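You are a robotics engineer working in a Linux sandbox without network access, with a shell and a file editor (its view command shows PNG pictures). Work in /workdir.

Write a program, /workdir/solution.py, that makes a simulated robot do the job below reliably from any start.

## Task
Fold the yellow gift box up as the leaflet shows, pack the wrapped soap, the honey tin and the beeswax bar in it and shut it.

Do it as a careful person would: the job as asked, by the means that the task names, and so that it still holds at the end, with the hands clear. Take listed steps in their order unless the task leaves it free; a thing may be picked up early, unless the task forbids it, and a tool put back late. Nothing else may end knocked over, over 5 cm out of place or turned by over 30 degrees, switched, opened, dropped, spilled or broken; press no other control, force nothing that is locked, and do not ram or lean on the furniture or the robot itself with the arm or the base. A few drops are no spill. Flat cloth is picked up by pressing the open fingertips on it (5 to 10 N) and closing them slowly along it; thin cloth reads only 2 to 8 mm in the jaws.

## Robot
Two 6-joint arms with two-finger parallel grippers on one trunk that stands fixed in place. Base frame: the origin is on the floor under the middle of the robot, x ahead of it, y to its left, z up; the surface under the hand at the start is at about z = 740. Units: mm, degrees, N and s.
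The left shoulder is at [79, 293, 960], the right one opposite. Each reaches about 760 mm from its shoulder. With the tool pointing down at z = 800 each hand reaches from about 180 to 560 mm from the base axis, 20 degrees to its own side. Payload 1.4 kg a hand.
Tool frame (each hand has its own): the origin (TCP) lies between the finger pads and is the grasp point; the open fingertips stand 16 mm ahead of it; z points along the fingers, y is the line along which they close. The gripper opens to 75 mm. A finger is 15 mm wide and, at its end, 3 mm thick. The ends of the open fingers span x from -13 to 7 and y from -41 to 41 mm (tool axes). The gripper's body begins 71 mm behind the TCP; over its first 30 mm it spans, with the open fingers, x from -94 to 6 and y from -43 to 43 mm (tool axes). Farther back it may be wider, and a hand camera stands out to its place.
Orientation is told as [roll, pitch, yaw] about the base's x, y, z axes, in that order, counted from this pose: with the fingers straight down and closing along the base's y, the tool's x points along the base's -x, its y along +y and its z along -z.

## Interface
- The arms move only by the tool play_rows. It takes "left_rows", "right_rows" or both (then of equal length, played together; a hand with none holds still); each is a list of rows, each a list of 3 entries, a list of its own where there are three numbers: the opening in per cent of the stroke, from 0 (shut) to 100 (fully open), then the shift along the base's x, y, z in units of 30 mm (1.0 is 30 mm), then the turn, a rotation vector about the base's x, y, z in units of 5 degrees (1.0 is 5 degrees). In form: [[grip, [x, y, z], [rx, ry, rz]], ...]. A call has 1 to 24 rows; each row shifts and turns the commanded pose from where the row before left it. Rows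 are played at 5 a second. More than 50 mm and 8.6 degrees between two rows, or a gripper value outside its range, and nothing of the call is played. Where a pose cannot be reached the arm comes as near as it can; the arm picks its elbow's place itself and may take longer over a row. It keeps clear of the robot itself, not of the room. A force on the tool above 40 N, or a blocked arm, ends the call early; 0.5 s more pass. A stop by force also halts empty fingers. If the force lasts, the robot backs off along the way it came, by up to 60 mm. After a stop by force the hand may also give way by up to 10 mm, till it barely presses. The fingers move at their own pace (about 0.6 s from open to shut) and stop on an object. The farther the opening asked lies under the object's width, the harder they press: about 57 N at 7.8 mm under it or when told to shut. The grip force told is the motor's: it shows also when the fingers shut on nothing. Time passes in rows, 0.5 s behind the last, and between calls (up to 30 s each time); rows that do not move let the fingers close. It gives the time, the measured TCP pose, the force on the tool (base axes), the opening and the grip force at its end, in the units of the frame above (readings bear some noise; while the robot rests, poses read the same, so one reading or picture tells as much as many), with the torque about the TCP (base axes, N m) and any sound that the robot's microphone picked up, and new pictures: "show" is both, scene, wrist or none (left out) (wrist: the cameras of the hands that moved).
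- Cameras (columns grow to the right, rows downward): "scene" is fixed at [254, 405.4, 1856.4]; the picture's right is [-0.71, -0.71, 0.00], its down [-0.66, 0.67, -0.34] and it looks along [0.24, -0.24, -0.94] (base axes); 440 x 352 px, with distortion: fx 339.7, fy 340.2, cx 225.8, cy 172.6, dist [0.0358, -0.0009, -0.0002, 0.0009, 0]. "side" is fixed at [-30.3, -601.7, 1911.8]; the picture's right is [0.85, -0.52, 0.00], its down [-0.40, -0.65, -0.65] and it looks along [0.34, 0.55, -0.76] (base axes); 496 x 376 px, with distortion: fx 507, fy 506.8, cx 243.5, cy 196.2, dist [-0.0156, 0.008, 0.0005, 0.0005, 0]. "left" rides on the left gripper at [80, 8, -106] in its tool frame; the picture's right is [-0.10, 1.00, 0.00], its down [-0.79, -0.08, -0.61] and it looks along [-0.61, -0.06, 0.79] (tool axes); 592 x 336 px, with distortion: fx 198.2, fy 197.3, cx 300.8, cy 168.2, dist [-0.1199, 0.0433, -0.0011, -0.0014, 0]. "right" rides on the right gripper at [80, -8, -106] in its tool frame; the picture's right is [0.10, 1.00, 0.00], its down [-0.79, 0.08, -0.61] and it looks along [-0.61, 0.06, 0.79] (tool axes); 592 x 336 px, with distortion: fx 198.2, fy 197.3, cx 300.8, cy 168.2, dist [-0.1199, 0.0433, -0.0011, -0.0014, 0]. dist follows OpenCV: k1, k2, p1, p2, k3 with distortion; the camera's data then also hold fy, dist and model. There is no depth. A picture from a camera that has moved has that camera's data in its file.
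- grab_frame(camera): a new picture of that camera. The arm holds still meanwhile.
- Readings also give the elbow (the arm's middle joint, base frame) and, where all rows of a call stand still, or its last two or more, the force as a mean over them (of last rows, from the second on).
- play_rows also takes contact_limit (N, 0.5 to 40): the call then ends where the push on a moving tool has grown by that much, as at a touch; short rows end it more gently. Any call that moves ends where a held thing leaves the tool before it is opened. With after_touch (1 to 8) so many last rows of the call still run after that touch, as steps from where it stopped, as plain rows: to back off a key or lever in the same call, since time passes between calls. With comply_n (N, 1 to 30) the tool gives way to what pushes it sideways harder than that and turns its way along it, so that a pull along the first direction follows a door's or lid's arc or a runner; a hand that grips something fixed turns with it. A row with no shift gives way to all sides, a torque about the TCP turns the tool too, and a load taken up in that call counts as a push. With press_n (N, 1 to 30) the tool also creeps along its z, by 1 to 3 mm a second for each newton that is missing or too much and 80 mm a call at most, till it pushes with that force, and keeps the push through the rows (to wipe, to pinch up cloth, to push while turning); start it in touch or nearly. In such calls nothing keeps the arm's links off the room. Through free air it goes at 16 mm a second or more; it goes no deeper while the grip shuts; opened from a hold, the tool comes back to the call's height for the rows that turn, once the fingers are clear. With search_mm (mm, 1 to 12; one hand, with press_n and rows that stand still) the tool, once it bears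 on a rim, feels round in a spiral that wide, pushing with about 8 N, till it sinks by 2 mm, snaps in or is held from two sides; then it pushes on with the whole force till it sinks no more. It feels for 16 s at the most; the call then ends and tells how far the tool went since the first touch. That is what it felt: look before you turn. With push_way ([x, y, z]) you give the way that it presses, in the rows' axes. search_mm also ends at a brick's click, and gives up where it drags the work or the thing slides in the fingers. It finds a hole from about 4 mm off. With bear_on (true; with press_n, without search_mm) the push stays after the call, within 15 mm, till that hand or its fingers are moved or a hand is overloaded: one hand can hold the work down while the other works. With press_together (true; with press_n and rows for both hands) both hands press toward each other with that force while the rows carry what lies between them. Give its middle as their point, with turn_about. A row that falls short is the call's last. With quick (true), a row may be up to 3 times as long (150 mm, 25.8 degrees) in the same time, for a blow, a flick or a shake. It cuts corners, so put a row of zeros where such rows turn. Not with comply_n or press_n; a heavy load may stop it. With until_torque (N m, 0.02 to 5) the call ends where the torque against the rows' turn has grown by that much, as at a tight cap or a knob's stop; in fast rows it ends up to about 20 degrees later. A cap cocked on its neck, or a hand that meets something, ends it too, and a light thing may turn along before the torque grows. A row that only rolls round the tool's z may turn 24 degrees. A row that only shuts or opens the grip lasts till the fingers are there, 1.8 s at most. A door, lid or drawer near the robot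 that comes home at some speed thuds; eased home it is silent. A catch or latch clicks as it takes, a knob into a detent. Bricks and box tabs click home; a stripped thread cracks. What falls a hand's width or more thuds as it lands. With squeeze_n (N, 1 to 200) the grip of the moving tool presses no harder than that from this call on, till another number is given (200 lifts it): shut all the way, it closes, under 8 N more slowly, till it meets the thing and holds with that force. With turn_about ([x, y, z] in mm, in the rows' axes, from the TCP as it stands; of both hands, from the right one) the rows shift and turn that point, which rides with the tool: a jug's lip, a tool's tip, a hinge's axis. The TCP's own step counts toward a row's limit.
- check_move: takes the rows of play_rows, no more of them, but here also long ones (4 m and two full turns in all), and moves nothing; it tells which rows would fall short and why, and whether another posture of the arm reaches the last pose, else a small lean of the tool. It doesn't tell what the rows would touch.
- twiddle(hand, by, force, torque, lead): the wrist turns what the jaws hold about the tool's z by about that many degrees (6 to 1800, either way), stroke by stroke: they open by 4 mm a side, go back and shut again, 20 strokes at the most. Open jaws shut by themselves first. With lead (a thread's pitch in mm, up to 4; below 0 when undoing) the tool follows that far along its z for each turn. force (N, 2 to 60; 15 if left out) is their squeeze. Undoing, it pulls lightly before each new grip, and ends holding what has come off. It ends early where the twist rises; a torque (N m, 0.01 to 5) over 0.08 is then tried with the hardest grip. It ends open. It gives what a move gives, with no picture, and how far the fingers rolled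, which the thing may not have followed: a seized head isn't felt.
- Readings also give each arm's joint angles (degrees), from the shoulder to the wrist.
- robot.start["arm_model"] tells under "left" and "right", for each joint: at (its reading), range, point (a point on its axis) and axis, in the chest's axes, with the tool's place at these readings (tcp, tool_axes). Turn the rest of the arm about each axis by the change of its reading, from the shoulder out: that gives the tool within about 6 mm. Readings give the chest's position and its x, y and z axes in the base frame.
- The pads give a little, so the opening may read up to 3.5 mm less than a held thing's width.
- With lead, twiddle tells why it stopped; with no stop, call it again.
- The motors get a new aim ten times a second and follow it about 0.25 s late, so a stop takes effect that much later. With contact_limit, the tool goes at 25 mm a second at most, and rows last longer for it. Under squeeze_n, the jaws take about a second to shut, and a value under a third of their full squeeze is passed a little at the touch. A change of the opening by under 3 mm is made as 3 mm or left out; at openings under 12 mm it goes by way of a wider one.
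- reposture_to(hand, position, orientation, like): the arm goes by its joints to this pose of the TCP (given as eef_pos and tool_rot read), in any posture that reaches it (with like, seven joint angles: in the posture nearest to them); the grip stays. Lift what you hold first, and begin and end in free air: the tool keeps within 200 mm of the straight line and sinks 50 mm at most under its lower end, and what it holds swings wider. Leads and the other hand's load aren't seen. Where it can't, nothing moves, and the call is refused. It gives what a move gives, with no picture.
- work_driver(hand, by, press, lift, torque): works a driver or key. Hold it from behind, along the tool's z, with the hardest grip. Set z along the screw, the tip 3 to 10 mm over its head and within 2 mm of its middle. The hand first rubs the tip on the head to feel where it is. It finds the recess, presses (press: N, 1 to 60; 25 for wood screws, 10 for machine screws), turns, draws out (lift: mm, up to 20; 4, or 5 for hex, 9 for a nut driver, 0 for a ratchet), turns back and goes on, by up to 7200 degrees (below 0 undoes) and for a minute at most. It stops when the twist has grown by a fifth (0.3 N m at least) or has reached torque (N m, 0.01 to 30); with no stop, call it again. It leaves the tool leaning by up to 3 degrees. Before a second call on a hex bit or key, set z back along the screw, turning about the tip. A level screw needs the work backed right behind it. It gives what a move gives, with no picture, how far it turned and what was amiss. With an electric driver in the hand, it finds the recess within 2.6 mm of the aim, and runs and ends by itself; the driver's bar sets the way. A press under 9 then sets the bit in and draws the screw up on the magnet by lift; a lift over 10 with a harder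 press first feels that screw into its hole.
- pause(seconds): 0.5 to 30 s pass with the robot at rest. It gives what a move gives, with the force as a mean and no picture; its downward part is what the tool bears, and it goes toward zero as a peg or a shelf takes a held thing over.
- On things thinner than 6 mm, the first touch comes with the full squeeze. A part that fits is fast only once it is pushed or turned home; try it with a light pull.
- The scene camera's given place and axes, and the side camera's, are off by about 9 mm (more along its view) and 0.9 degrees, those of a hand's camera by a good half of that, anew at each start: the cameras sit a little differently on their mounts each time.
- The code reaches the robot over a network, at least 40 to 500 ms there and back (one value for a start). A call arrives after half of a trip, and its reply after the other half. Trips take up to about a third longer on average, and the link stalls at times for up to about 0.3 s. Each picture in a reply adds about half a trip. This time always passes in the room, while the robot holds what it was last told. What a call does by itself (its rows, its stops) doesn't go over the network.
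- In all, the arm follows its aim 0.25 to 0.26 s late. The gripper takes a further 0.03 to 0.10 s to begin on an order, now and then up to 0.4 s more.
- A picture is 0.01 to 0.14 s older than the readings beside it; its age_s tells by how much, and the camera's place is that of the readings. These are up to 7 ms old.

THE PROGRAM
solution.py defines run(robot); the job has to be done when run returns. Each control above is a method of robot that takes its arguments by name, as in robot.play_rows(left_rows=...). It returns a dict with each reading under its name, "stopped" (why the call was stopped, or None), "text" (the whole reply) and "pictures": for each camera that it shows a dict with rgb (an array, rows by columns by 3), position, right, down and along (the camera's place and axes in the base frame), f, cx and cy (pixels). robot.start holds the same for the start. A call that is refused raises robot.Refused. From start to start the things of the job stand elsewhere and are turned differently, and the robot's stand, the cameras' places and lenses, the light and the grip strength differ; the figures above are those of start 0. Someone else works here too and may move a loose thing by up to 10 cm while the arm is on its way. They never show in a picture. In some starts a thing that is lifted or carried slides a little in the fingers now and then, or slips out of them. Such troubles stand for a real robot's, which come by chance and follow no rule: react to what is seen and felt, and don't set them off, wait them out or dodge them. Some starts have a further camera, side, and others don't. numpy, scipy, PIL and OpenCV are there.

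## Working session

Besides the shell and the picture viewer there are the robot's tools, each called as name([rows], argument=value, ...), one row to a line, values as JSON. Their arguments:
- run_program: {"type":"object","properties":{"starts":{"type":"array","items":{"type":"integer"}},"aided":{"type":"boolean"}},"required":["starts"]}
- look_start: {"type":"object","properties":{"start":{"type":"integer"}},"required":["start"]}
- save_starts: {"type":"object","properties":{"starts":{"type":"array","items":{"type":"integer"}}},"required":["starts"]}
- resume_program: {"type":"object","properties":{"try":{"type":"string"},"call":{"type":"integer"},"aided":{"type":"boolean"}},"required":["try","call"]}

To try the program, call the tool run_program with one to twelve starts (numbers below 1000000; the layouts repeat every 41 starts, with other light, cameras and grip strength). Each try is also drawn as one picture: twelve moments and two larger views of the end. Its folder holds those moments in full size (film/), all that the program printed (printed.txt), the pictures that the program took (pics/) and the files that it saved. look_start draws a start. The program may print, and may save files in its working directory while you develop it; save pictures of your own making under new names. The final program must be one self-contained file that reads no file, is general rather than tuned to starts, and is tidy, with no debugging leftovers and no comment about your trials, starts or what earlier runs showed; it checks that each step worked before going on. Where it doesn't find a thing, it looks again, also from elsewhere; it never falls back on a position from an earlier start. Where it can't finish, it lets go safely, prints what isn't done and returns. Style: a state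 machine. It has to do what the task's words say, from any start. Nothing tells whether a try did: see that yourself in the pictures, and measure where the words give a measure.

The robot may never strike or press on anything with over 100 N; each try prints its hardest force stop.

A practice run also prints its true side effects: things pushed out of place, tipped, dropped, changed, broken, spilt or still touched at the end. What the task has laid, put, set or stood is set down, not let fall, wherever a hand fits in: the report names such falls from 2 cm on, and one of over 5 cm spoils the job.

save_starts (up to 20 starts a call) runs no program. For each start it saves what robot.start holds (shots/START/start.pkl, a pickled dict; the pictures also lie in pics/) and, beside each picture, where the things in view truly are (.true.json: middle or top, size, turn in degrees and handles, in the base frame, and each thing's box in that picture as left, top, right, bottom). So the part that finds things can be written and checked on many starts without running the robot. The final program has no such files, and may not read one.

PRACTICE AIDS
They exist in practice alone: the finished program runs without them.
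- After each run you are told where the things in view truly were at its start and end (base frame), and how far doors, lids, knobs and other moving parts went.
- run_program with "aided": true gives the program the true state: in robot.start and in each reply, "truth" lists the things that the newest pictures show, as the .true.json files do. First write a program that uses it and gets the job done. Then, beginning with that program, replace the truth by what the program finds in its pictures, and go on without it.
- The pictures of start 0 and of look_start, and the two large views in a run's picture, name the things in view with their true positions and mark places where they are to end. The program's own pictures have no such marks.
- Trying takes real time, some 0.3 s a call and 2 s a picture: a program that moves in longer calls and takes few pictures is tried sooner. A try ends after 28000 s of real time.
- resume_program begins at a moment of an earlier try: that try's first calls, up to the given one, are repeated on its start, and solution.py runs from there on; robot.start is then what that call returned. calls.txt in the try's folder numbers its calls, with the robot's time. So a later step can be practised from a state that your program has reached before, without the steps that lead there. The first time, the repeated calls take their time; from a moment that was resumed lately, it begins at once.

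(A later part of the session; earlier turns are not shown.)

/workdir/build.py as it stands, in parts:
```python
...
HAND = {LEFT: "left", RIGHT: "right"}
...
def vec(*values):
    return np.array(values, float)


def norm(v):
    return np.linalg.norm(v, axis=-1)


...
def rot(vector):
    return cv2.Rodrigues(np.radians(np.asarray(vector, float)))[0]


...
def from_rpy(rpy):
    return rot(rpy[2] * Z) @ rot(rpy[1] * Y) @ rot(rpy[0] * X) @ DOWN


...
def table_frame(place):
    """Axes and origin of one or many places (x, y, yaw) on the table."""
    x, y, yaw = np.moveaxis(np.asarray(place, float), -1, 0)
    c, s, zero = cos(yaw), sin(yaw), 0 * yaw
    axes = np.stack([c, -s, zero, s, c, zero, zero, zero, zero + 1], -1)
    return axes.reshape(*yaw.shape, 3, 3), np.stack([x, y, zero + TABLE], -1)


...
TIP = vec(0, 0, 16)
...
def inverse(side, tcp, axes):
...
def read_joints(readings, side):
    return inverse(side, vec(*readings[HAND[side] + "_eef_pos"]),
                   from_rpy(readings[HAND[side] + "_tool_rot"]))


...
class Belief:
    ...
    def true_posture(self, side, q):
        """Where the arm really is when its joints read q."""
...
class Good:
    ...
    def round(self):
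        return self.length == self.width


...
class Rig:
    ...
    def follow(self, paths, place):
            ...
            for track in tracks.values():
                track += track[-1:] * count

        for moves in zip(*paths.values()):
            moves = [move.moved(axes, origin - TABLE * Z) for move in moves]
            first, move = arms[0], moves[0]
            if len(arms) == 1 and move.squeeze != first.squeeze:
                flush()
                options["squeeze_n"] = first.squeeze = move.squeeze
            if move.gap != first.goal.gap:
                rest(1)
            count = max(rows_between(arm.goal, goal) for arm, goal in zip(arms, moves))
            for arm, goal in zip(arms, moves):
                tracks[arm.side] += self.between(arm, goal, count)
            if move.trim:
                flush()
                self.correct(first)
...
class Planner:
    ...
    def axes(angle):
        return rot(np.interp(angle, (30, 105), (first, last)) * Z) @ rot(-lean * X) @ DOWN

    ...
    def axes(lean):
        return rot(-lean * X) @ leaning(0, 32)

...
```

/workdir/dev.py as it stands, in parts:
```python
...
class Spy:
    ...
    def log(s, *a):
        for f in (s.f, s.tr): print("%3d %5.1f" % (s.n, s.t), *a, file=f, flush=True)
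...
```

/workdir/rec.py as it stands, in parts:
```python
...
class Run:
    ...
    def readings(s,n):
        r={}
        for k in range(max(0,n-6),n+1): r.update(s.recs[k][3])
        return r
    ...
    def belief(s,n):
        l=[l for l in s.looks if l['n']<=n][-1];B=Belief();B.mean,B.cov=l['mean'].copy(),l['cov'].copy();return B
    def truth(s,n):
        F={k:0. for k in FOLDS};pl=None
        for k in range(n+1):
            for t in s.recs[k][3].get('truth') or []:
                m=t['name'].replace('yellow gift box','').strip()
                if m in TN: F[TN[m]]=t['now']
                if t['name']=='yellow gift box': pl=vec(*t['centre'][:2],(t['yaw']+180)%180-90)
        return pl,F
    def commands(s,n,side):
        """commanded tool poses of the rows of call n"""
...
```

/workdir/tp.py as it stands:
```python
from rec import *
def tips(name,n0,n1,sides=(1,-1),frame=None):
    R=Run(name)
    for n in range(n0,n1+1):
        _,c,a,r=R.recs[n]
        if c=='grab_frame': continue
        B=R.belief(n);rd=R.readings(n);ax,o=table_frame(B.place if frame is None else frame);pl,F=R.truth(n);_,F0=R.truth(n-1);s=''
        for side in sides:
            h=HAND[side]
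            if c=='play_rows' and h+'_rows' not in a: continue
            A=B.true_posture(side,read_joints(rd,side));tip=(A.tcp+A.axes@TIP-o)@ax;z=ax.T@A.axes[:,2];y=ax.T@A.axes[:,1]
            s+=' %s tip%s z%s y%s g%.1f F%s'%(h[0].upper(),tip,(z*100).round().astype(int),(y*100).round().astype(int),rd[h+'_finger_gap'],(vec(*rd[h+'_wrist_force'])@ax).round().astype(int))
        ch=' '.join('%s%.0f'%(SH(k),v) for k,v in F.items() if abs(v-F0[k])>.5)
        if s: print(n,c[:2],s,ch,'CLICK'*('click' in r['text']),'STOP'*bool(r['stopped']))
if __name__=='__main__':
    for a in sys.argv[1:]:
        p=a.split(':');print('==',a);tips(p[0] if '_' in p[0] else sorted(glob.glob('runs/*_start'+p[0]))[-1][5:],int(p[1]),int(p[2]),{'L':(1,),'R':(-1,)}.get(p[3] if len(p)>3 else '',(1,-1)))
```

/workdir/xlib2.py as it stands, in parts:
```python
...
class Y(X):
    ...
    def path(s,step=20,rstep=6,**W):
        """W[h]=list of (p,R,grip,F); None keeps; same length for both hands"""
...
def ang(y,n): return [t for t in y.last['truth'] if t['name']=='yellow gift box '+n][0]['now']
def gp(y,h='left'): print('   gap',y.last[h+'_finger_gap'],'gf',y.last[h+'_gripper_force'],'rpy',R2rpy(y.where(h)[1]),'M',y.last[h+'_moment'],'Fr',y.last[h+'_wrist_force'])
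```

```bash
cd /workdir && python3 tp.py 21:52:75 0:52:72 | cut -c1-170
```

```text
== 21:52:75
52 pa  L tip[-97.4  33.4  -0.7] z[   3    0 -100] y[100   0   3] g64.8 F[ 0 -1 20] R tip[-178.7 -622.9  273.8] z[ 15  -5 -99] y[37 93  1] g10.0 F[1 0 1]   
53 pl  L tip[-85.   33.8  21.4] z[-51   0 -86] y[ 86   0 -51] g64.8 F[-4  2 21] F33  
54 pa  L tip[-84.7  33.9  21.6] z[-52   0 -86] y[ 86   0 -52] g64.8 F[-1  0 19] R tip[-178.7 -623.   273.8] z[ 15  -5 -99] y[37 93  1] g10.0 F[ 1 -1  1]   
55 pl  L tip[-91.1  33.8  92.7] z[-13   0 -99] y[ 99   0 -13] g74.8 F[ 5 -1 -1] F11  
56 pl  L tip[-142.    34.4   75.7] z[ 41 -24 -88] y[-84  29 -47] g0.0 F[1 0 0]   
57 pl  R tip[  29.7 -121.7   53.1] z[  6  70 -71] y[-2 71 70] g0.0 F[-7 -5  2]   
60 pl  R tip[ 30.5 -73.   -4.3] z[  6  69 -72] y[-2 72 69] g0.0 F[ 6  4 13]   
61 pl  L tip[-142.1   34.9   75.6] z[ 41 -24 -88] y[-84  28 -47] g0.0 F[ 2  0 -1]   
64 pl  L tip[-138.4   34.1    4.9] z[ 41 -24 -88] y[-84  28 -47] g0.0 F[0 0 3]   
65 pl  L tip[-2.4 37.  35.8] z[  0 -25 -97] y[-94  33  -8] g0.0 F[-2  1  3] F135 Lfe-2 Rfe-2 Rbe1  
66 pa  L tip[-2.4 37.  35.7] z[  0 -25 -97] y[-94  33  -8] g0.0 F[-6  0  4] R tip[ 34.1 -73.1  -4.9] z[  6  70 -72] y[-2 72 70] g0.0 F[ 1  0 14]   
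67 pl  L tip[-2.4 37.  35.7] z[  0 -25 -97] y[-94  33  -8] g0.0 F[-6  1  4]   
68 pl  L tip[-2.1 37.2 36.5] z[  0 -25 -97] y[-94  33  -8] g0.0 F[-2  0  1]   
69 pl  L tip[-1.9 36.7 36.3] z[ -1 -25 -97] y[-94  33  -8] g0.0 F[-1  1  4]   
70 pa  L tip[-2.  36.6 36.2] z[ -1 -25 -97] y[-94  33  -8] g0.0 F[-3  1  3] R tip[ 34.  -73.1  -4.9] z[  6  70 -72] y[-2 72 70] g0.0 F[ 1  1 14]   
71 pl  L tip[-98.3  35.2 108.9] z[  0 -26 -97] y[-94  33  -9] g0.0 F[ 1 -1 -2] F80 Lfe-1 Rfe-1 Rw1  
72 pl  R tip[  26.6 -131.2   60.9] z[  6  70 -71] y[-2 71 70] g0.0 F[ 9  6 -2]   
== 0:52:72
56 pl  L tip[-93.4  35.1  72.9] z[   4    0 -100] y[100   0   4] g74.7 F[3 1 0]   
59 pl  L tip[-94.4  35.5  10.4] z[   4    0 -100] y[100   0   4] g74.7 F[0 0 2]   
60 pl  L tip[-95.5  34.4   9.1] z[   3    0 -100] y[100   0   3] g74.7 F[-4  2  2]   
61 pl  L tip[-93.1  35.3   9.2] z[   4    0 -100] y[100   0   4] g74.7 F[-2  0  0]   
62 pl  L tip[-100.3   34.1   -1.9] z[   2   -1 -100] y[100   1   2] g74.7 F[ 1 -1 19]   
63 pl  L tip[-98.8  33.3  -2. ] z[   2   -1 -100] y[100   0   2] g66.0 F[ 1  1 19]   
64 pa  L tip[-98.7  33.4  -2. ] z[   2   -1 -100] y[100   0   2] g66.0 F[ 2  1 20] R tip[ -31.9 -583.   276.7] z[ 16  -2 -99] y[34 94  3] g9.0 F[0 0 1]   
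65 pl  L tip[-80.7  33.9  23.1] z[-64   0 -77] y[ 77   0 -64] g65.7 F[-2 -1 21] F42  
66 pa  L tip[-80.7  34.   23.2] z[-64   0 -77] y[ 77   0 -64] g65.7 F[-2  0 20] R tip[ -32.  -583.   276.7] z[ 16  -2 -99] y[34 94  3] g9.0 F[2 0 0]   
67 pl  L tip[-91.2  35.   94. ] z[-14   0 -99] y[ 99   1 -14] g74.7 F[ 4  1 -2] F17  
68 pl  L tip[-140.7   34.9   83.3] z[ 27 -25 -93] y[-89  30 -34] g0.0 F[2 1 0]   
69 pl  R tip[ 27.8 -74.8  53.3] z[  6  70 -71] y[-2 71 70] g0.0 F[ 0 -1  1]   
72 pl  R tip[ 27.3 -26.8  -1.3] z[  5  69 -72] y[-2 72 69] g0.0 F[ 0  0 15]   
```

```bash
cd /workdir && python3 tp.py 25:75:84:L 25:96:101:L 25:138:142:L | cut -c1-150; grep -h "begin.*raise_front\|begin.*crease_front\|begin.*press \[33" runs/058_*/log.txt | awk '{print $4,$5,$6,$7,$8,$9}' | sort | uniq -c; sed -n '/^ 7[0-9] /p;/^ 8[0-6] /p' runs/058_start25/trace.txt | cut -c1-140
```

```text
== 25:75:84:L
75 pl  L tip[-136.    38.9   13.5] z[ 27 -24 -93] y[-66  66 -36] g0.0 F[-1  0  2]   
76 pl  L tip[-137.    34.6   12.5] z[ 27 -25 -93] y[-65  66 -37] g0.0 F[-1  2  0]   
77 pl  L tip[12.6 42.6 26.3] z[  6 -21 -97] y[-72  67 -19] g0.0 F[-2  2  1] F19  
78 pa  L tip[13.2 42.6 25.9] z[  6 -21 -97] y[-72  67 -19] g0.0 F[-1  2  1]   
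79 pl  L tip[13.2 42.6 25.9] z[  6 -21 -97] y[-72  67 -19] g0.0 F[-2  2  1]   
80 pl  L tip[ 1.8 37.6 35.4] z[  2 -24 -97] y[-71  68 -18] g0.0 F[ 3  0 -3]   
81 pl  L tip[-0.5 33.8 39.7] z[  1 -26 -97] y[-71  68 -19] g0.0 F[ 2 -2 -2]   
82 pa  L tip[-0.6 33.9 39.6] z[  1 -26 -97] y[-71  68 -19] g0.0 F[ 1 -1 -1]   
83 pl  L tip[-99.6  37.1 109.1] z[ -1 -26 -97] y[-71  69 -18] g0.0 F[ 2 -2 -2]   
== 25:96:101:L
96 pl  L tip[-136.4   36.1   15.9] z[ 41 -24 -88] y[-60  65 -46] g0.0 F[ 1 -1  3]   
97 pl  L tip[-136.9   37.1   14. ] z[ 41 -23 -88] y[-61  65 -45] g0.0 F[0 0 1]   
98 pl  L tip[-135.    32.2   16. ] z[ 41 -24 -88] y[-61  65 -46] g0.0 F[0 2 0]   
99 pl  L tip[14.6 43.4 26.7] z[  6 -22 -97] y[-72  67 -20] g0.0 F[-2  1  2]   
100 pa  L tip[15.1 43.7 26.4] z[  6 -22 -97] y[-72  67 -20] g0.0 F[-2  1  0]   
101 pl  L tip[15.2 43.7 26.4] z[  6 -22 -97] y[-72  67 -20] g0.0 F[-2  0  1]   
== 25:138:142:L
138 pl  L tip[-138.1   37.8   13.6] z[ 41 -23 -88] y[-84  29 -47] g0.0 F[ 0 -2  2]   
139 pl  L tip[-136.3   35.2   12.7] z[ 41 -24 -88] y[-84  28 -47] g0.0 F[0 0 4]   
140 pl  L tip[-2.5 40.3 34.1] z[ -1 -23 -97] y[-94  33  -7] g0.0 F[-1 -1  3] F135 Lfe-1 Rfe-1 Rbe1  
141 pa  L tip[-2.6 40.2 33.9] z[ -1 -23 -97] y[-94  33  -7] g0.0 F[-5 -1  4]   
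142 pl  L tip[-2.6 40.2 33.9] z[ -1 -23 -97] y[-94  33  -7] g0.0 F[-5 -1  6]   
      1 left crease_front [34, -1, 35, 22.0]
      1 left crease_front [34, 1, -35, 20]
      4 left crease_front [34, 1, 35, 20]
      1 left crease_front [34, 1, 35, 24]
      2 left crease_front [34, 1, 35, 28]
      1 left crease_front [43, -1, -35, 22.0]
      1 left crease_front [43, -1, -35, 26.0]
      1 left crease_front [43, -1, -35, 28]
      1 left crease_front [43, -1, 35, 20]
      3 left crease_front [43, 1, 35, 22.0]
      1 left crease_front [52, -1, 35, 26.0]
      1 left crease_front [52, -1, 35, 28]
      1 left raise_front [16, 45]  
      1 left raise_front [16, 70]  
      2 left raise_front [25, 45]  
      6 left raise_front [25, 70]  
     23 right press [33, 25, 16] 
      1 right press [33, 70, 16] 
      4 right press [33, 75, 16] 
 70 111.6   look [-1] dplace [ 5.8 -1.2 -0.7] 
 71 114.7  play_ R10      g0.0/0.0  
 71 114.7   begin left raise_front [16, 45]
 72 115.7  play_ L2       g0.0/0.0  
 74 115.7   look [1] dplace [ 5.6 -1.3 -0.7] 
 75 117.8  play_ L5       g0.0/0.0  
 76 118.6  play_ L1       g0.0/0.0  
 77 123.5  play_ L21      g0.0/0.0 F19 box[437. 125.  27.] t0 
 78 126.1  pause 2        g0.0/0.0  
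 79 126.9  play_ L1       g0.0/0.0  
 80 127.7  play_ L1       g0.0/0.0  
 81 128.5  play_ L1       g0.0/0.0  
 82 132.7  pause 3.5      g0.0/0.0  
 83 135.3  play_ L10      g0.0/0.0  
 84 137.5  play_ R8       g0.0/0.0  
```

```bash
cd /workdir && for s in 39 11 13; do echo == $s; grep -n "CREASE_FRONT\|crease_front\|TROUBLE\|carry" runs/058_start$s/log.txt | cut -c1-150 | head -14; done; python3 tp.py 39:47:58:L | cut -c1-130
```

```text
== 39
6: 44  57.1 CREASE_FRONT  at [473. 214. -12.]  | true 
7: 44  57.1   begin left crease_front [34, 1, 35, 20]
9: 53  83.4 TROUBLE the left fingers are 55.5 mm apart, not 60 to 75.0 ['crease_front', 'follow', 'follow', 'verify']
11: 62  92.5 CREASE_FRONT  at [472. 214. -12.]  | true 
12: 62  92.5   begin left crease_front [34, 1, 35, 24]
14: 71 120.8 TROUBLE the left fingers are 56.8 mm apart, not 60 to 75.0 ['crease_front', 'follow', 'follow', 'verify']
16: 80 130.0 CREASE_FRONT  at [470. 214. -12.]  | true 
17: 80 130.0   begin left crease_front [34, 1, 35, 28]
19: 90 160.6 TROUBLE the left fingers are 55.5 mm apart, not 60 to 75.0 ['crease_front', 'follow', 'follow', 'verify']
21: 99 169.9 CREASE_FRONT  at [469. 214. -12.]  | true 
22: 99 169.9   begin left crease_front [34, 1, 35, 28]
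24:108 199.2 TROUBLE the left fingers are 57.8 mm apart, not 60 to 75.0 ['crease_front', 'follow', 'follow', 'verify']
== 11
6: 45  48.6 CREASE_FRONT  at [322. 238.   2.]  | true 
9: 49  58.6   carry left flat [[367.0, 253.0, -5.0], [412.0, 268.0, -13.0]]
11: 55  66.2 CREASE_FRONT  at [381. 261.  -3.]  | true 
14: 59  75.1   carry left flat [[366.0, 311.0, -18.0], [351.0, 361.0, -33.0]]
16: 66  84.4 CREASE_FRONT  at [357. 313. -14.]  | true 
19: 70  92.7   carry left flat [[352.0, 343.0, -27.0], [347.0, 373.0, -39.0]]
21: 76 100.2 CREASE_FRONT  at [350. 342. -22.]  | true 
22: 76 100.2   begin left crease_front [52, -1, 35, 26.0]
24: 85 124.1 TROUBLE the left fingers are 55.3 mm apart, not 60 to 75.0 ['crease_front', 'follow', 'follow', 'verify']
26: 94 130.7 CREASE_FRONT  at [347. 344. -22.]  | true 
27: 94 130.7   begin left crease_front [52, -1, 35, 28]
32:109 171.1 TROUBLE a move was cut short: stopped in row 11 (right hand): the arm was blocked; the commanded pose is now the measured one ['raise_fro
37:123 196.3 TROUBLE a move was cut short: stopped in row 11 (right hand): the arm was blocked; the commanded pose is now the measured one ['raise_fro
42:137 221.6 TROUBLE a move was cut short: stopped in row 11 (right hand): the arm was blocked; the commanded pose is now the measured one ['raise_fro
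== 13
6: 45  57.4 CREASE_FRONT  at [468. 256. -51.]  | true 
9: 49  67.6   carry left flat [[458.0, 256.0, -36.0], [448.0, 256.0, -21.0]]
11: 56  76.4 CREASE_FRONT  at [460. 255. -50.]  | true 
12: 56  76.4   begin left crease_front [43, -1, -35, 22.0]
14: 68 102.3 TROUBLE a move was cut short: stopped in row 1 (left hand): the force on the tool passed its limit at 40 N (the readings are from after t
16: 76 107.8 CREASE_FRONT  at [459. 256. -50.]  | true F19
17: 76 107.8   begin left crease_front [43, -1, -35, 26.0]
19: 88 136.9 TROUBLE a move was cut short: stopped in row 2 (left hand): the force on the tool passed its limit at 40 N (the readings are from after t
21: 96 142.4 CREASE_FRONT  at [458. 259. -50.]  | true F20
22: 96 142.4   begin left crease_front [43, -1, -35, 28]
27:112 185.4 TROUBLE a move was cut short: stopped in row 11 (right hand): the arm was blocked; the commanded pose is now the measured one ['raise_fro
32:126 210.9 TROUBLE a move was cut short: stopped in row 11 (right hand): the arm was blocked; the commanded pose is now the measured one ['raise_fro
== 39:47:58:L
48 pl  L tip[-93.   35.6  10.2] z[   4    0 -100] y[100   0   4] g75.0 F[-1 -1  2]   
49 pl  L tip[-97.7  33.   -1.4] z[   3   -1 -100] y[100   0   3] g75.0 F[-2  0 20]   
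50 pl  L tip[-97.7  33.5  -1.4] z[   3   -1 -100] y[100   0   3] g73.9 F[-2  0 20]   
51 pa  L tip[-97.7  33.5  -1.4] z[   3   -1 -100] y[100   0   3] g73.7 F[-4  0 21]   
52 pl  L tip[-81.7  34.6  14.4] z[-50   0 -87] y[ 87  -1 -50] g55.7 F[-3 -1 16]   
53 pa  L tip[-81.5  34.6  14.5] z[-50   0 -87] y[ 86  -1 -50] g55.5 F[ 0  0 17]   
54 pl  L tip[-82.5  35.5  18.4] z[-51   1 -86] y[ 86  -1 -51] g56.2 F[-3 -1  0]   
55 re  L tip[-82.4  35.1  18.2] z[-51   0 -86] y[ 86  -1 -51] g56.2 F[2 0 0]   
56 re  L tip[-82.4  35.2  18.1] z[-51   0 -86] y[ 86  -1 -51] g56.2 F[ 0 -1  0]   
58 pl  L tip[-297.2  183.5  278.8] z[ 15  15 -98] y[-83  56  -4] g56.2 F[1 0 1]   
```

```bash
cd /workdir && cat > d13.py <<'EOF'
from rec import *
for d in sorted(glob.glob('runs/%s_start*'%sys.argv[1])):
    R=Run(d[5:]);log=open(d+'/log.txt').read().splitlines()
    for l in log:
        if 'begin' in l and 'crease_front' in l:
            n0=int(l.split()[0]);h=l.split()[3];side=1 if h=='left' else -1
            k=next(n for n in range(n0,n0+20) if R.recs[n][2].get('squeeze_n')==8) if any(R.recs[n][2].get('squeeze_n')==8 for n in range(n0,min(n0+20,len(R.recs)))) else None
            if k is None: print(d,l);continue
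            s=''
            for n in range(k-1,k+6):
                if n>=len(R.recs): break
                rd=R.readings(n);B=R.belief(n);ax,o=table_frame(B.place);A=B.true_posture(side,read_joints(rd,side));tip=(A.tcp+A.axes@TIP-o)@ax;y=ax.T@A.axes[:,1]
                if n in(k-1,k+1,k+3,k+4): s+=' | g%.1f x%.0f r%.1f Fz%.0f gf%.0f F%.0f%s'%(rd[h+'_finger_gap'],tip[0],np.degrees(np.arcsin(y[2]*np.sign(y[0]))),rd[h+'_wrist_force'][2],rd[h+'_gripper_force'],R.truth(n)[1]['front'],' STOP'*bool(R.recs[n][3]['stopped']))
            print(d[14:],l[l.index('['):],s)
EOF
python3 d13.py 058
```

```text
0 [43, 1, 35, 22.0]  | g74.7 x-100 r0.9 Fz19 gf0 F0 | g66.0 x-99 r1.2 Fz20 gf9 F0 | g65.7 x-81 r-39.5 Fz20 gf7 F42 | g74.7 x-91 r-7.9 Fz-2 gf0 F17
11 [52, -1, 35, 26.0]  | g74.9 x-98 r1.4 Fz24 gf0 F0 | g65.1 x-96 r1.7 Fz24 gf7 F0 | g55.3 x-76 r-48.3 Fz22 gf0 F0 | g57.0 x-78 r-49.3 Fz-2 gf0 F0
11 [52, -1, 35, 28]  | g74.9 x-98 r1.2 Fz26 gf0 F0 | g65.1 x-95 r1.5 Fz25 gf10 F0 | g65.1 x-75 r-47.9 Fz27 gf10 F51 | g74.9 x-92 r-7.7 Fz0 gf0 F21
13 [43, -1, -35, 22.0]  | g74.7 x-96 r1.8 Fz22 gf0 F0 | g66.6 x-95 r1.9 Fz20 gf6 F0 | g66.6 x-80 r-39.5 Fz21 gf6 F42 | g75.1 x-86 r-41.0 Fz1 gf0 F19 STOP
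13 [43, -1, -35, 26.0]  | g74.7 x-96 r1.6 Fz25 gf0 F11 | g68.1 x-96 r1.6 Fz25 gf6 F11 | g67.7 x-80 r-39.1 Fz24 gf6 F42 | g75.1 x-88 r-41.1 Fz0 gf0 F20 STOP
13 [43, -1, -35, 28]  | g75.1 x-98 r1.2 Fz29 gf0 F12 | g67.3 x-96 r1.5 Fz27 gf6 F11 | g67.0 x-79 r-39.4 Fz27 gf6 F42 | g75.1 x-92 r-7.9 Fz-2 gf0 F20
16 [43, 1, 35, 22.0]  | g74.9 x-99 r1.2 Fz21 gf0 F0 | g66.1 x-98 r1.4 Fz20 gf10 F0 | g66.1 x-80 r-39.6 Fz21 gf10 F42 | g74.9 x-92 r-7.7 Fz0 gf0 F17
21 [34, 1, 35, 20]  | g75.0 x-99 r1.3 Fz21 gf0 F0 | g64.8 x-97 r1.5 Fz20 gf6 F0 | g64.8 x-85 r-31.2 Fz19 gf6 F33 | g74.8 x-91 r-7.7 Fz-1 gf0 F11
25 [43, 1, 35, 22.0]  | g74.7 x-96 r1.4 Fz23 gf0 F0 | g65.5 x-96 r1.6 Fz24 gf8 F0 | g65.1 x-81 r-39.5 Fz23 gf6 F42 | g75.1 x-91 r-8.0 Fz-1 gf0 F18
26 [34, 1, -35, 20]  | g74.8 x-97 r1.4 Fz21 gf0 F0 | g67.0 x-96 r1.6 Fz21 gf7 F0 | g67.0 x-83 r-30.9 Fz20 gf5 F33 | g75.1 x-91 r-7.6 Fz-0 gf0 F11
29 [43, -1, 35, 20]  | g74.8 x-97 r1.5 Fz20 gf0 F0 | g65.8 x-95 r1.8 Fz21 gf8 F0 | g65.6 x-81 r-39.6 Fz21 gf5 F42 | g75.0 x-91 r-7.7 Fz-0 gf0 F16
3 [34, -1, 35, 22.0]  | g74.8 x-97 r1.6 Fz21 gf0 F0 | g64.7 x-94 r1.9 Fz21 gf11 F0 | g64.5 x-84 r-30.1 Fz20 gf10 F32 | g74.5 x-91 r-7.8 Fz0 gf0 F10
30 [34, 1, 35, 20]  | g75.0 x-99 r1.3 Fz20 gf0 F0 | g65.1 x-96 r1.7 Fz20 gf6 F0 | g64.9 x-85 r-31.0 Fz18 gf5 F33 | g74.8 x-94 r-8.1 Fz-0 gf0 F11
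39 [34, 1, 35, 20]  | g75.0 x-98 r1.5 Fz20 gf0 F0 | g73.7 x-98 r1.5 Fz21 gf11 F0 | g55.5 x-82 r-30.1 Fz17 gf0 F0 | g56.2 x-82 r-30.5 Fz-0 gf0 F0
39 [34, 1, 35, 24]  | g75.0 x-101 r1.1 Fz22 gf0 F0 | g71.1 x-100 r1.1 Fz24 gf6 F0 | g56.8 x-83 r-30.4 Fz21 gf0 F0 | g57.6 x-85 r-30.9 Fz-2 gf0 F0
39 [34, 1, 35, 28]  | g74.7 x-104 r0.4 Fz25 gf0 F0 | g69.9 x-102 r0.8 Fz25 gf8 F0 | g55.5 x-82 r-30.3 Fz26 gf0 F0 | g56.4 x-83 r-30.9 Fz0 gf0 F0
39 [34, 1, 35, 28]  | g75.0 x-103 r0.8 Fz24 gf0 F0 | g69.9 x-101 r1.1 Fz24 gf5 F0 | g57.8 x-81 r-30.4 Fz24 gf0 F0
8 [34, 1, 35, 20]  | g74.9 x-98 r1.5 Fz20 gf0 F0 | g66.3 x-96 r1.8 Fz19 gf8 F0 | g65.9 x-85 r-30.3 Fz19 gf7 F33 | g74.9 x-94 r-7.5 Fz-0 gf0 F11
```

```bash
cd /workdir && cat d12.py; python3 - <<'EOF'
from rec import *
for name in ('058_start16','058_start30','058_start3'):
    R=Run(name)
    for n,c,a,r in R.recs:
        if r['stopped']:
            print(name,n,r['stopped'][:150])
            for k in range(n-2,n+1):
                if R.recs[k][1]!='play_rows': continue
                for side in HAND:
                    cm=R.commands(k,side)
                    if cm:
                        m=vec(*R.readings(k)[HAND[side]+'_eef_pos']);m0=vec(*R.readings(k-1)[HAND[side]+'_eef_pos'])
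                        print('  ',k,HAND[side],'err rows',[int(norm(p-m)) for p,_,_ in cm],'moved',m-m0,'F',R.readings(k)[HAND[side]+'_wrist_force'])
            if name.endswith('t3'): break
EOF
tail -22 runs/058_start16/log.txt | cut -c1-190
```

```text
from rec import *
import re
rows=[]
for d in sorted(glob.glob('runs/05[6-9]_start*')+glob.glob('runs/06*_start*')):
    if not os.path.exists(d+'/record.pkl'): continue
    R=Run(d[5:])
    for side in HAND:
        h=HAND[side];p=Rm=None;last={}
        for k,(_,name,a,r) in enumerate(R.recs):
            last.update(r);out=[]
            for g,dd,w in a.get(h+'_rows',[]) if name=='play_rows' else []:
                p=p+30*vec(*dd);Rm=rot(5*vec(*w))@Rm;out.append((p,Rm))
            if out:
                m=re.search(r'row (\d+)',r['stopped'] or '');j=int(m[1])-1 if m else len(out)-1
                bl='blocked' in (r['stopped'] or '') and h in r['stopped']
                q=read_joints(last,side);qc=inverse(side,*out[j]);e=norm(out[j][0]-vec(*last[h+'_eef_pos']))
                if bl or e>95: rows.append((e,bl,d[5:],k,h,j+1,len(out),norm(rotvec(out[j][1]@Posture(side,q).axes.T)),qc-q,norm(vec(*last[h+'_wrist_force']))))
            if k==0 or r['stopped'] or 'out of reach' in r['text'] or a.get('hand')==h: p,Rm=vec(*last[h+'_eef_pos']),from_rpy(last[h+'_tool_rot'])
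rows.sort(key=lambda r:r[0])
for r in rows:
    if r[1] or r[0]>112 or np.abs(r[8]).max()>9: print('%.0f'%r[0],'BLOCK' if r[1] else '     ',r[2],r[3],r[4][0],'%d/%d'%r[5:7],'rot %.0f'%r[7],r[8],'F%.0f'%r[9])
058_start16 70 stopped in row 10 (right hand): the arm was blocked; the commanded pose is now the measured one
   70 right err rows [66, 44, 23, 2, 6, 6, 45, 80, 114, 128] moved [  6.1  52.7 -44.7] F [1.5, 1.3, -1.7]
058_start16 84 stopped in row 10 (right hand): the arm was blocked; the commanded pose is now the measured one
   84 right err rows [66, 44, 23, 2, 6, 6, 45, 80, 115, 128] moved [  9.8  52.2 -48. ] F [1.4, 1.4, -0.9]
058_start16 108 stopped in row 10 (right hand): the arm was blocked; the commanded pose is now the measured one
   108 right err rows [66, 45, 24, 4, 7, 7, 49, 86, 123, 129] moved [ 14.2  53.6 -44.5] F [3.3, 2.8, -0.8]
058_start16 484 stopped in row 2 (left hand): the arm was blocked (hand on something outside); the commanded pose is now the measured one
   482 left err rows [48] moved [ 5.1 -2.7 -1.7] F [1.7, -0.2, 7.9]
   483 left err rows [41] moved [ 1.2 -2.3 -0.6] F [-1.3, 1.4, 6.6]
   484 left err rows [85, 105] moved [ 4.1 -1.6  5.5] F [-0.5, -0.1, -0.4]
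058_start30 235 stopped in row 5 (left hand): the arm was blocked; the commanded pose is now the measured one
   233 left err rows [6, 6, 6, 24, 42, 61, 80, 80, 80] moved [-4.1 -0.3 -7.4] F [3.0, -0.4, 10.8]
   234 left err rows [85, 97, 97, 97, 97] moved [-3.9 -0.6 -8.1] F [4.0, -1.0, 10.6]
   235 left err rows [111, 118, 118, 118, 118] moved [ 3.3 -1.4 -2. ] F [1.8, 0.0, 1.1]
058_start3 71 stopped in row 11 (right hand): the arm was blocked; the commanded pose is now the measured one
   71 right err rows [69, 47, 26, 5, 6, 6, 30, 55, 99, 128, 129] moved [ 35.8  39.1 -48. ] F [-0.5, 0.4, 1.2]
374 576.7   carry right wall [[431.0, 153.0, 30.0], [460.0, 160.0, 30.0]]
377 581.6   begin left grip_wall [52]
381 585.8   look [1] dplace [ 9.9 -0.2 -0.2] 
383 589.6   carry left wall [[460.0, 170.0, 10.0], [460.0, 180.0, -10.0]]
386 594.6   begin right crease_tuck []
389 597.8   look [-1] dplace [10.3 -1.   0.3] 
407 624.2   look [-1] dplace [11.1  0.3 -0.9] Lid -11/-15 Tk 82/82
407 624.2 FOLD_WING -1 at [460. 183. -11.] {'l': 'wall'} | true F89 Lo90 B91 Lfe90 Lbe90 Lt82 Ro90 Rfe90 Rbe90 Li99 Lid-15 Rt78 Ri102 Tk82
408 626.1   begin right fold_wing []
411 629.5   look [-1] dplace [11.  -0.1 -0.9] 
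430 651.5   look [-1] dplace [10.6  0.5 -0.8] Rw 96/96
430 651.5 FOLD_WING 1 at [460. 184. -11.] {'l': 'wall'} | true F90 Lo90 B90 Lfe90 Lbe90 Lt82 Ro90 Rfe90 Rbe90 Li99 Lid-15 Rt78 Rw96 Ri102 Tk80
432 655.5   begin right grip_wall [52]
436 661.5   look [-1] dplace [11.   0.7 -0.7] 
438 665.2   carry right wall [[500.0, 162.0, 25.0], [540.0, 140.0, 60.0]]
440 670.6   begin left fold_wing []
443 672.8   look [1] dplace [ 8.3 -1.4 -0.3] 
461 693.7   look [1] dplace [ 8.9  0.2 -0.2] Lw 96/94 Rt 81/76
461 693.7 SHUT_LID  at [538. 145.  60.] {'r': 'wall'} | true F90 Lo90 B91 Lfe90 Lbe90 Lt81 Ro90 Rfe90 Rbe90 Li98 Lid-15 Lw94 Rt76 Rw95 Ri104 Tk78
462 695.9   begin left shut_lid []
465 698.1   look [1] dplace [ 7.5 -0.  -0.4] Rt 81/76 Ri 99/104
484 726.3 TROUBLE a move was cut short: stopped in row 2 (left hand): the arm was blocked (hand on something outside); the commanded pose is now the measured one ['shut_lid', 'follow', 'foll
```

```bash
cd /workdir && python3 d12.py | cut -c1-140 | awk 'NR<=70'
```

```text
42 BLOCK 056_start9 63 l 7/7 rot 8 [-0.9  2.   8.1 -7.6  0.6  8.3] F2
96       058_start30 316 l 5/5 rot 18 [-0.5  4.3  3.5 10.2 -2.2 -0.2] F15
96       058_start13 88 l 2/17 rot 15 [ -0.3   6.7   1.6 -19.1  -3.    5.9] F1
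97       058_start8 428 l 2/2 rot 18 [-0.1  3.8  2.6 11.4  0.1  1.8] F10
97       057_start0 31 l 3/3 rot 21 [ -0.2   6.3   2.4 -13.   19.6  -4.6] F29
97       058_start30 234 l 5/5 rot 18 [-0.   3.8  4.  10.  -0.1 -0.4] F11
99       057_start30 8 l 3/3 rot 18 [ 0.1  4.1  2.2 12.   0.2 -0.8] F13
99       058_start11 102 l 15/15 rot 18 [ -0.1   5.7   0.3 -21.1  -2.2   5.5] F27
99       057_start30 21 l 3/3 rot 18 [-0.   5.3  2.7  9.5  8.6 -2.9] F20
100       057_start19 13 l 3/3 rot 18 [  0.3   6.8   3.3  -0.3 -15.6   3.8] F23
100       057_start19 27 l 3/3 rot 18 [-0.2  6.1  3.5  2.2 15.  -4.2] F21
105 BLOCK 058_start16 484 l 2/2 rot 21 [-0.3  3.5  2.6 14.   0.3  2.2] F1
105       058_start29 273 l 5/5 rot 20 [-0.2  6.4  3.8  9.7 -3.1  0.5] F25
106       058_start30 60 r 10/10 rot 17 [ 0.4  5.9  3.   6.4 -9.2  2.3] F16
107       057_start19 28 l 3/3 rot 19 [-0.3  6.6  3.7  2.5 16.3 -4.5] F23
108       057_start19 14 l 3/3 rot 19 [  0.2   7.4   3.7  -0.4 -16.5   4.2] F25
110       057_start30 22 l 3/3 rot 20 [-0.1  5.8  3.  10.5  9.4 -3.5] F20
110       058_start25 71 r 10/10 rot 16 [  0.    6.3   3.6   3.6 -10.5   2.8] F18
112       058_start25 92 r 10/10 rot 16 [  0.2   6.2   3.9   4.3 -10.    2.2] F19
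112       057_start30 9 l 3/3 rot 21 [ 0.2  4.6  2.7 13.2  0.2 -1. ] F15
115       057_start19 15 l 3/3 rot 20 [  0.1   7.8   4.   -0.4 -17.6   4.5] F28
115       057_start19 29 l 3/3 rot 21 [-0.3  7.3  3.6  3.  17.7 -4.8] F24
116       058_start8 63 r 10/10 rot 19 [-0.1  5.8  3.1  9.6 -6.4  2.5] F15
116       058_start21 60 r 10/10 rot 17 [ 0.3  5.5  4.3  6.4 -7.4  1.8] F14
117       058_start25 114 r 10/10 rot 18 [ 0.   6.7  2.9  7.4 -8.7  2.4] F18
118 BLOCK 058_start30 235 l 5/5 rot 23 [-0.   4.3  4.1 14.3 -0.2 -0.7] F2
118       058_start25 134 r 10/10 rot 18 [ 0.2  6.4  3.6  7.4 -7.9  2.1] F16
118       057_start30 23 l 3/3 rot 22 [-0.1  6.4  3.2 11.2 10.5 -3.7] F21
118       058_start0 72 r 10/10 rot 18 [ 0.   5.8  3.5  8.6 -6.1  2.5] F15
119       058_start29 97 r 10/10 rot 18 [ 0.1  5.6  2.5  9.5 -3.2  1.8] F16
120       058_start16 122 r 10/10 rot 17 [ 0.1  6.1  3.1  7.8 -5.4  1.8] F16
123       057_start19 16 l 3/3 rot 22 [  0.2   8.3   4.3  -0.3 -18.9   4.8] F29
124       057_start19 30 l 3/3 rot 23 [-0.2  7.9  3.8  3.3 19.  -5.4] F28
128 BLOCK 058_start16 70 r 10/10 rot 20 [ 0.2  6.6  2.5 10.  -7.2  2.6] F3
129 BLOCK 058_start16 84 r 10/10 rot 19 [ 0.3  6.1  4.   8.7 -7.6  2.4] F2
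129       057_start30 24 l 3/3 rot 24 [-0.1  6.8  3.6 12.2 11.7 -4.1] F23
129 BLOCK 058_start29 59 r 11/11 rot 19 [ 0.2  5.6  3.5  9.7 -3.3  2.1] F1
129 BLOCK 058_start26 62 r 11/11 rot 19 [ 0.3  5.4  2.8 11.1 -2.2  1.6] F1
129 BLOCK 058_start26 90 r 11/11 rot 19 [ 0.2  5.8  2.6 10.5 -2.2  1.8] F2
130 BLOCK 058_start3 71 r 11/11 rot 20 [-0.2  5.2  3.  11.4 -1.6  2.2] F1
130 BLOCK 058_start26 104 r 11/11 rot 19 [ 0.2  5.6  2.7 10.7 -2.2  1.7] F2
130 BLOCK 058_start16 108 r 10/10 rot 20 [ 0.4  6.   3.4  9.6 -6.6  2.3] F4
130 BLOCK 058_start3 99 r 11/11 rot 20 [-0.1  5.6  2.4 11.7 -1.9  1.8] F2
130 BLOCK 058_start11 109 r 11/11 rot 19 [ 0.1  5.4  3.  10.9 -2.1  1.8] F1
130 BLOCK 058_start3 113 r 11/11 rot 20 [-0.1  5.4  2.9 11.4 -2.1  1.9] F2
131 BLOCK 058_start3 85 r 11/11 rot 19 [-0.   5.6  3.2 10.4 -1.6  1.8] F2
131       057_start19 31 l 3/3 rot 24 [-0.3  8.1  4.4  3.1 20.2 -5.7] F28
131 BLOCK 058_start29 73 r 11/11 rot 20 [ 0.4  5.7  3.  11.  -3.6  2. ] F1
131 BLOCK 058_start13 126 r 11/11 rot 20 [-0.1  5.4  2.7 11.6 -0.4  1.9] F1
131 BLOCK 058_start13 112 r 11/11 rot 20 [-0.   5.1  2.8 12.1 -1.   2. ] F1
131 BLOCK 058_start26 76 r 11/11 rot 20 [ 0.2  5.4  3.1 10.9 -2.3  1.6] F1
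132 BLOCK 058_start11 123 r 11/11 rot 20 [ 0.2  5.4  3.2 10.8 -2.3  1.7] F1
133 BLOCK 058_start11 137 r 11/11 rot 20 [ 0.3  5.4  3.5 10.7 -2.5  1.7] F2
139 BLOCK 057_start30 10 l 3/3 rot 26 [ 0.1  5.5  3.4 16.7  0.1 -1.2] F2
140       057_start30 25 l 3/3 rot 26 [-0.1  7.3  3.9 13.3 12.6 -4.4] F25
143       056_start30 65 r 12/12 rot 22 [ -0.    8.    4.4   7.6 -11.9   3.5] F21
147       057_start30 26 l 3/3 rot 28 [-0.2  7.4  4.3 14.2 13.6 -4.7] F25
170 BLOCK 056_start8 90 r 12/12 rot 29 [  0.1   8.8   4.   15.  -10.2   3.7] F4
171 BLOCK 057_start30 27 l 3/3 rot 33 [-0.2  9.   4.1 17.6 16.5 -5.8] F4
171 BLOCK 056_start8 63 r 12/12 rot 28 [  0.1   8.7   4.2  14.9 -10.1   4.2] F2
172 BLOCK 056_start8 104 r 12/12 rot 29 [  0.2   8.5   4.7  14.8 -10.4   3.6] F1
178 BLOCK 056_start25 73 r 12/12 rot 29 [  0.4   9.5   4.   14.2 -12.9   3.6] F3
229 BLOCK 056_start2 116 r 12/12 rot 35 [ 0.2 11.3  3.9 19.9 -9.2  4.4] F13
235 BLOCK 056_start19 93 r 12/12 rot 37 [ 0.3 11.3  3.7 21.2 -7.7  4.3] F12
249 BLOCK 056_start13 80 r 12/12 rot 40 [-0.2 11.   4.3 23.8 -0.8  4. ] F9
250 BLOCK 056_start13 108 r 12/12 rot 41 [-0.4 11.1  3.7 25.1 -0.8  4.2] F9
251 BLOCK 056_start13 94 r 12/12 rot 40 [-0.3 10.7  4.7 24.1 -1.   4.1] F9
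252 BLOCK 056_start19 65 r 12/12 rot 39 [ 0.1 11.2  4.3 23.1 -7.3  4.7] F11
254 BLOCK 056_start19 79 r 12/12 rot 39 [ 0.3 11.1  4.8 22.7 -7.8  4.4] F9
```

```bash
cd /workdir && cat > d14.py <<'EOF'
from rec import *
import re
rows=[]
for d in sorted(glob.glob('runs/05[6-9]_start*')+glob.glob('runs/06*_start*')):
    if not os.path.exists(d+'/record.pkl'): continue
    R=Run(d[5:])
    for side in HAND:
        h=HAND[side];p=Rm=None;last={}
        for k,(_,name,a,r) in enumerate(R.recs):
            prev=dict(last);last.update(r);out=[];p0=p
            for g,dd,w in a.get(h+'_rows',[]) if name=='play_rows' else []:
                p=p+30*vec(*dd);Rm=rot(5*vec(*w))@Rm;out.append((p,Rm))
            if out:
                bl='blocked' in (r['stopped'] or '') and h in r['stopped']
                m=vec(*last[h+'_eef_pos']);m0=vec(*prev[h+'_eef_pos']);q=read_joints(last,side);qc=inverse(side,*out[-1]);e=norm(out[-1][0]-m)
                if (bl or e>104) and e<200: rows.append((e,bl,d[5:].replace('_start','/'),k,h,len(out),qc.round().astype(int),(out[-1][0]-m).round().astype(int),norm(p0-m0),r['t']-prev['t']-.2*len(out)))
            if k==0 or r['stopped'] or 'out of reach' in r['text'] or a.get('hand')==h: p,Rm=vec(*last[h+'_eef_pos']),from_rpy(last[h+'_tool_rot'])
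rows.sort(key=lambda r:(r[1],r[0]))
for r in rows: print('%.0f'%r[0],'B' if r[1] else ' ',r[2],r[3],r[4][0],r[5],r[6],r[7],'e0 %.0f dt %.1f'%r[8:])
EOF
python3 d14.py
```

```text
105   058/21 220 r 5 [ 48  67  66  38 -15 -34] [-57 -54 -70] e0 104 dt 0.8
105   058/25 298 r 5 [ 46  62  75  33 -13 -31] [-59 -53 -69] e0 87 dt 0.6
105   058/29 273 l 5 [-12  31 134  11   9  20] [-94  10 -46] e0 90 dt 0.6
106   058/25 299 r 5 [ 46  62  75  34 -13 -31] [-60 -53 -69] e0 105 dt 0.6
106   058/16 287 r 5 [ 52  70  61  48 -19 -47] [-55 -55 -72] e0 81 dt 0.6
106   058/30 60 r 10 [ 28  68  81  16  26 -39] [-45 -45 -85] e0 4 dt 1.1
107   058/16 288 r 5 [ 52  71  61  48 -19 -47] [-56 -55 -73] e0 106 dt 0.6
107   057/19 28 l 3 [ 14  56 105  13 -30 -11] [-66  24 -81] e0 100 dt 0.6
108   057/19 14 l 3 [-19  59  96  24  26  20] [-65 -22 -83] e0 100 dt 0.6
110   057/30 22 l 3 [-14  49 125 -15 -24  23] [-69  42 -75] e0 99 dt 0.6
110   058/25 71 r 10 [27 84 50 34 39 -2] [-36 -43 -95] e0 4 dt 1.1
112   058/25 92 r 10 [27 79 61 24 38 -9] [-41 -43 -95] e0 3 dt 1.1
112   057/30 9 l 3 [-29  40 133 -19   6  26] [-78  47 -66] e0 99 dt 0.6
115   057/19 15 l 3 [-19  60  97  24  25  20] [-71 -25 -88] e0 108 dt 0.7
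115   057/19 29 l 3 [ 14  57 105  13 -29 -11] [-72  26 -86] e0 107 dt 0.6
116   058/8 63 r 10 [ 34  60  99  -1  18 -54] [-52 -57 -87] e0 2 dt 1.2
116   058/21 60 r 10 [ 35  84  47  30  24 -45] [-44 -48 -96] e0 5 dt 1.6
117   058/25 114 r 10 [ 27  74  73  12  34 -18] [-47 -46 -96] e0 3 dt 1.1
118   058/25 134 r 10 [ 28  71  80   6  32 -24] [-52 -46 -96] e0 4 dt 1.1
118   057/30 23 l 3 [-14  49 126 -14 -23  23] [-75  47 -79] e0 110 dt 0.7
118   058/0 72 r 10 [ 41  66  87   4  17 -52] [-45 -61 -91] e0 3 dt 1.4
119   058/29 97 r 10 [ 49  76  63  13  10 -70] [-39 -58 -97] e0 3 dt 1.4
120   058/16 122 r 10 [ 44  81  54  23  17 -57] [-40 -57 -98] e0 4 dt 0.9
123   057/19 16 l 3 [-19  60  97  24  23  21] [-77 -26 -92] e0 115 dt 0.6
124   057/19 30 l 3 [ 14  58 105  13 -27 -12] [-78  28 -92] e0 115 dt 0.5
129   057/30 24 l 3 [-14  50 126 -13 -22  22] [-83  52 -84] e0 118 dt 0.6
131   057/19 31 l 3 [ 14  58 106  14 -26 -12] [-85  30 -95] e0 124 dt 0.6
140   057/30 25 l 3 [-14  51 126 -12 -21  22] [-91  56 -89] e0 129 dt 0.8
143   056/30 65 r 12 [ 28  70  82  18  22 -38] [ -62  -67 -109] e0 2 dt 1.2
147   057/30 26 l 3 [-14  51 127 -11 -20  22] [-98  61 -91] e0 140 dt 0.6
42 B 056/9 63 l 7 [ 41   0 143  40   1  42] [-13 -20 -35] e0 3 dt 3.6
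105 B 058/16 484 l 2 [-20  31 143 -39 -10  -1] [-67  22 -78] e0 41 dt 1.3
118 B 058/30 235 l 5 [ -8  31 133   6   7  15] [-107   15  -49] e0 97 dt 1.1
128 B 058/16 70 r 10 [ 42  75  67  17  19 -54] [ -44  -63 -103] e0 4 dt 1.4
129 B 058/16 84 r 10 [ 42  75  67  17  19 -54] [ -44  -63 -103] e0 6 dt 1.4
129 B 058/29 59 r 11 [ 54  76  64  12   8 -73] [ -38  -64 -105] e0 2 dt 1.8
129 B 058/26 62 r 11 [ 46  78  59  13   4 -77] [ -48  -55 -106] e0 3 dt 1.9
129 B 058/26 90 r 11 [ 46  78  59  13   4 -77] [ -47  -55 -107] e0 5 dt 2.0
130 B 058/3 71 r 11 [ 49  72  72  10  -3 -85] [ -47  -66 -101] e0 4 dt 1.6
130 B 058/26 104 r 11 [ 46  78  59  13   4 -77] [ -47  -56 -107] e0 4 dt 2.0
130 B 058/16 108 r 10 [ 44  81  55  22  17 -57] [ -44  -62 -105] e0 5 dt 1.4
130 B 058/3 99 r 11 [ 49  73  71  10  -3 -85] [ -47  -65 -103] e0 3 dt 1.5
130 B 058/11 109 r 11 [ 60  77  61  13   2 -84] [ -34  -67 -107] e0 4 dt 1.3
130 B 058/3 113 r 11 [ 49  73  71  10  -3 -85] [ -47  -66 -102] e0 4 dt 1.6
131 B 058/3 85 r 11 [ 49  73  71  10  -3 -85] [ -48  -64 -103] e0 3 dt 1.6
131 B 058/29 73 r 11 [ 54  76  63  12   8 -73] [ -40  -65 -107] e0 4 dt 1.8
131 B 058/13 126 r 11 [ 52  69  79   4  -9 -95] [ -46  -63 -105] e0 4 dt 1.5
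131 B 058/13 112 r 11 [ 52  69  79   4  -9 -95] [ -46  -65 -105] e0 3 dt 1.5
131 B 058/26 76 r 11 [ 46  78  59  13   4 -77] [ -48  -57 -108] e0 4 dt 2.0
132 B 058/11 123 r 11 [ 60  77  60  14   2 -85] [ -35  -67 -108] e0 4 dt 1.3
133 B 058/11 137 r 11 [ 60  77  61  14   2 -85] [ -35  -68 -109] e0 5 dt 1.5
139 B 057/30 10 l 3 [-29  41 134 -18   6  26] [-97  57 -80] e0 112 dt 1.2
170 B 056/8 90 r 12 [ 35  62 101   3  15 -54] [ -80  -87 -123] e0 6 dt 1.4
171 B 057/30 27 l 3 [-14  52 127 -10 -19  21] [-111   71 -108] e0 147 dt 1.2
171 B 056/8 63 r 12 [ 34  63 100   3  15 -53] [ -81  -87 -123] e0 3 dt 1.5
172 B 056/8 104 r 12 [ 35  62 101   3  15 -54] [ -82  -88 -123] e0 3 dt 1.4
178 B 056/25 73 r 12 [ 31  77  73  13  28 -23] [ -78  -77 -140] e0 4 dt 1.6
```

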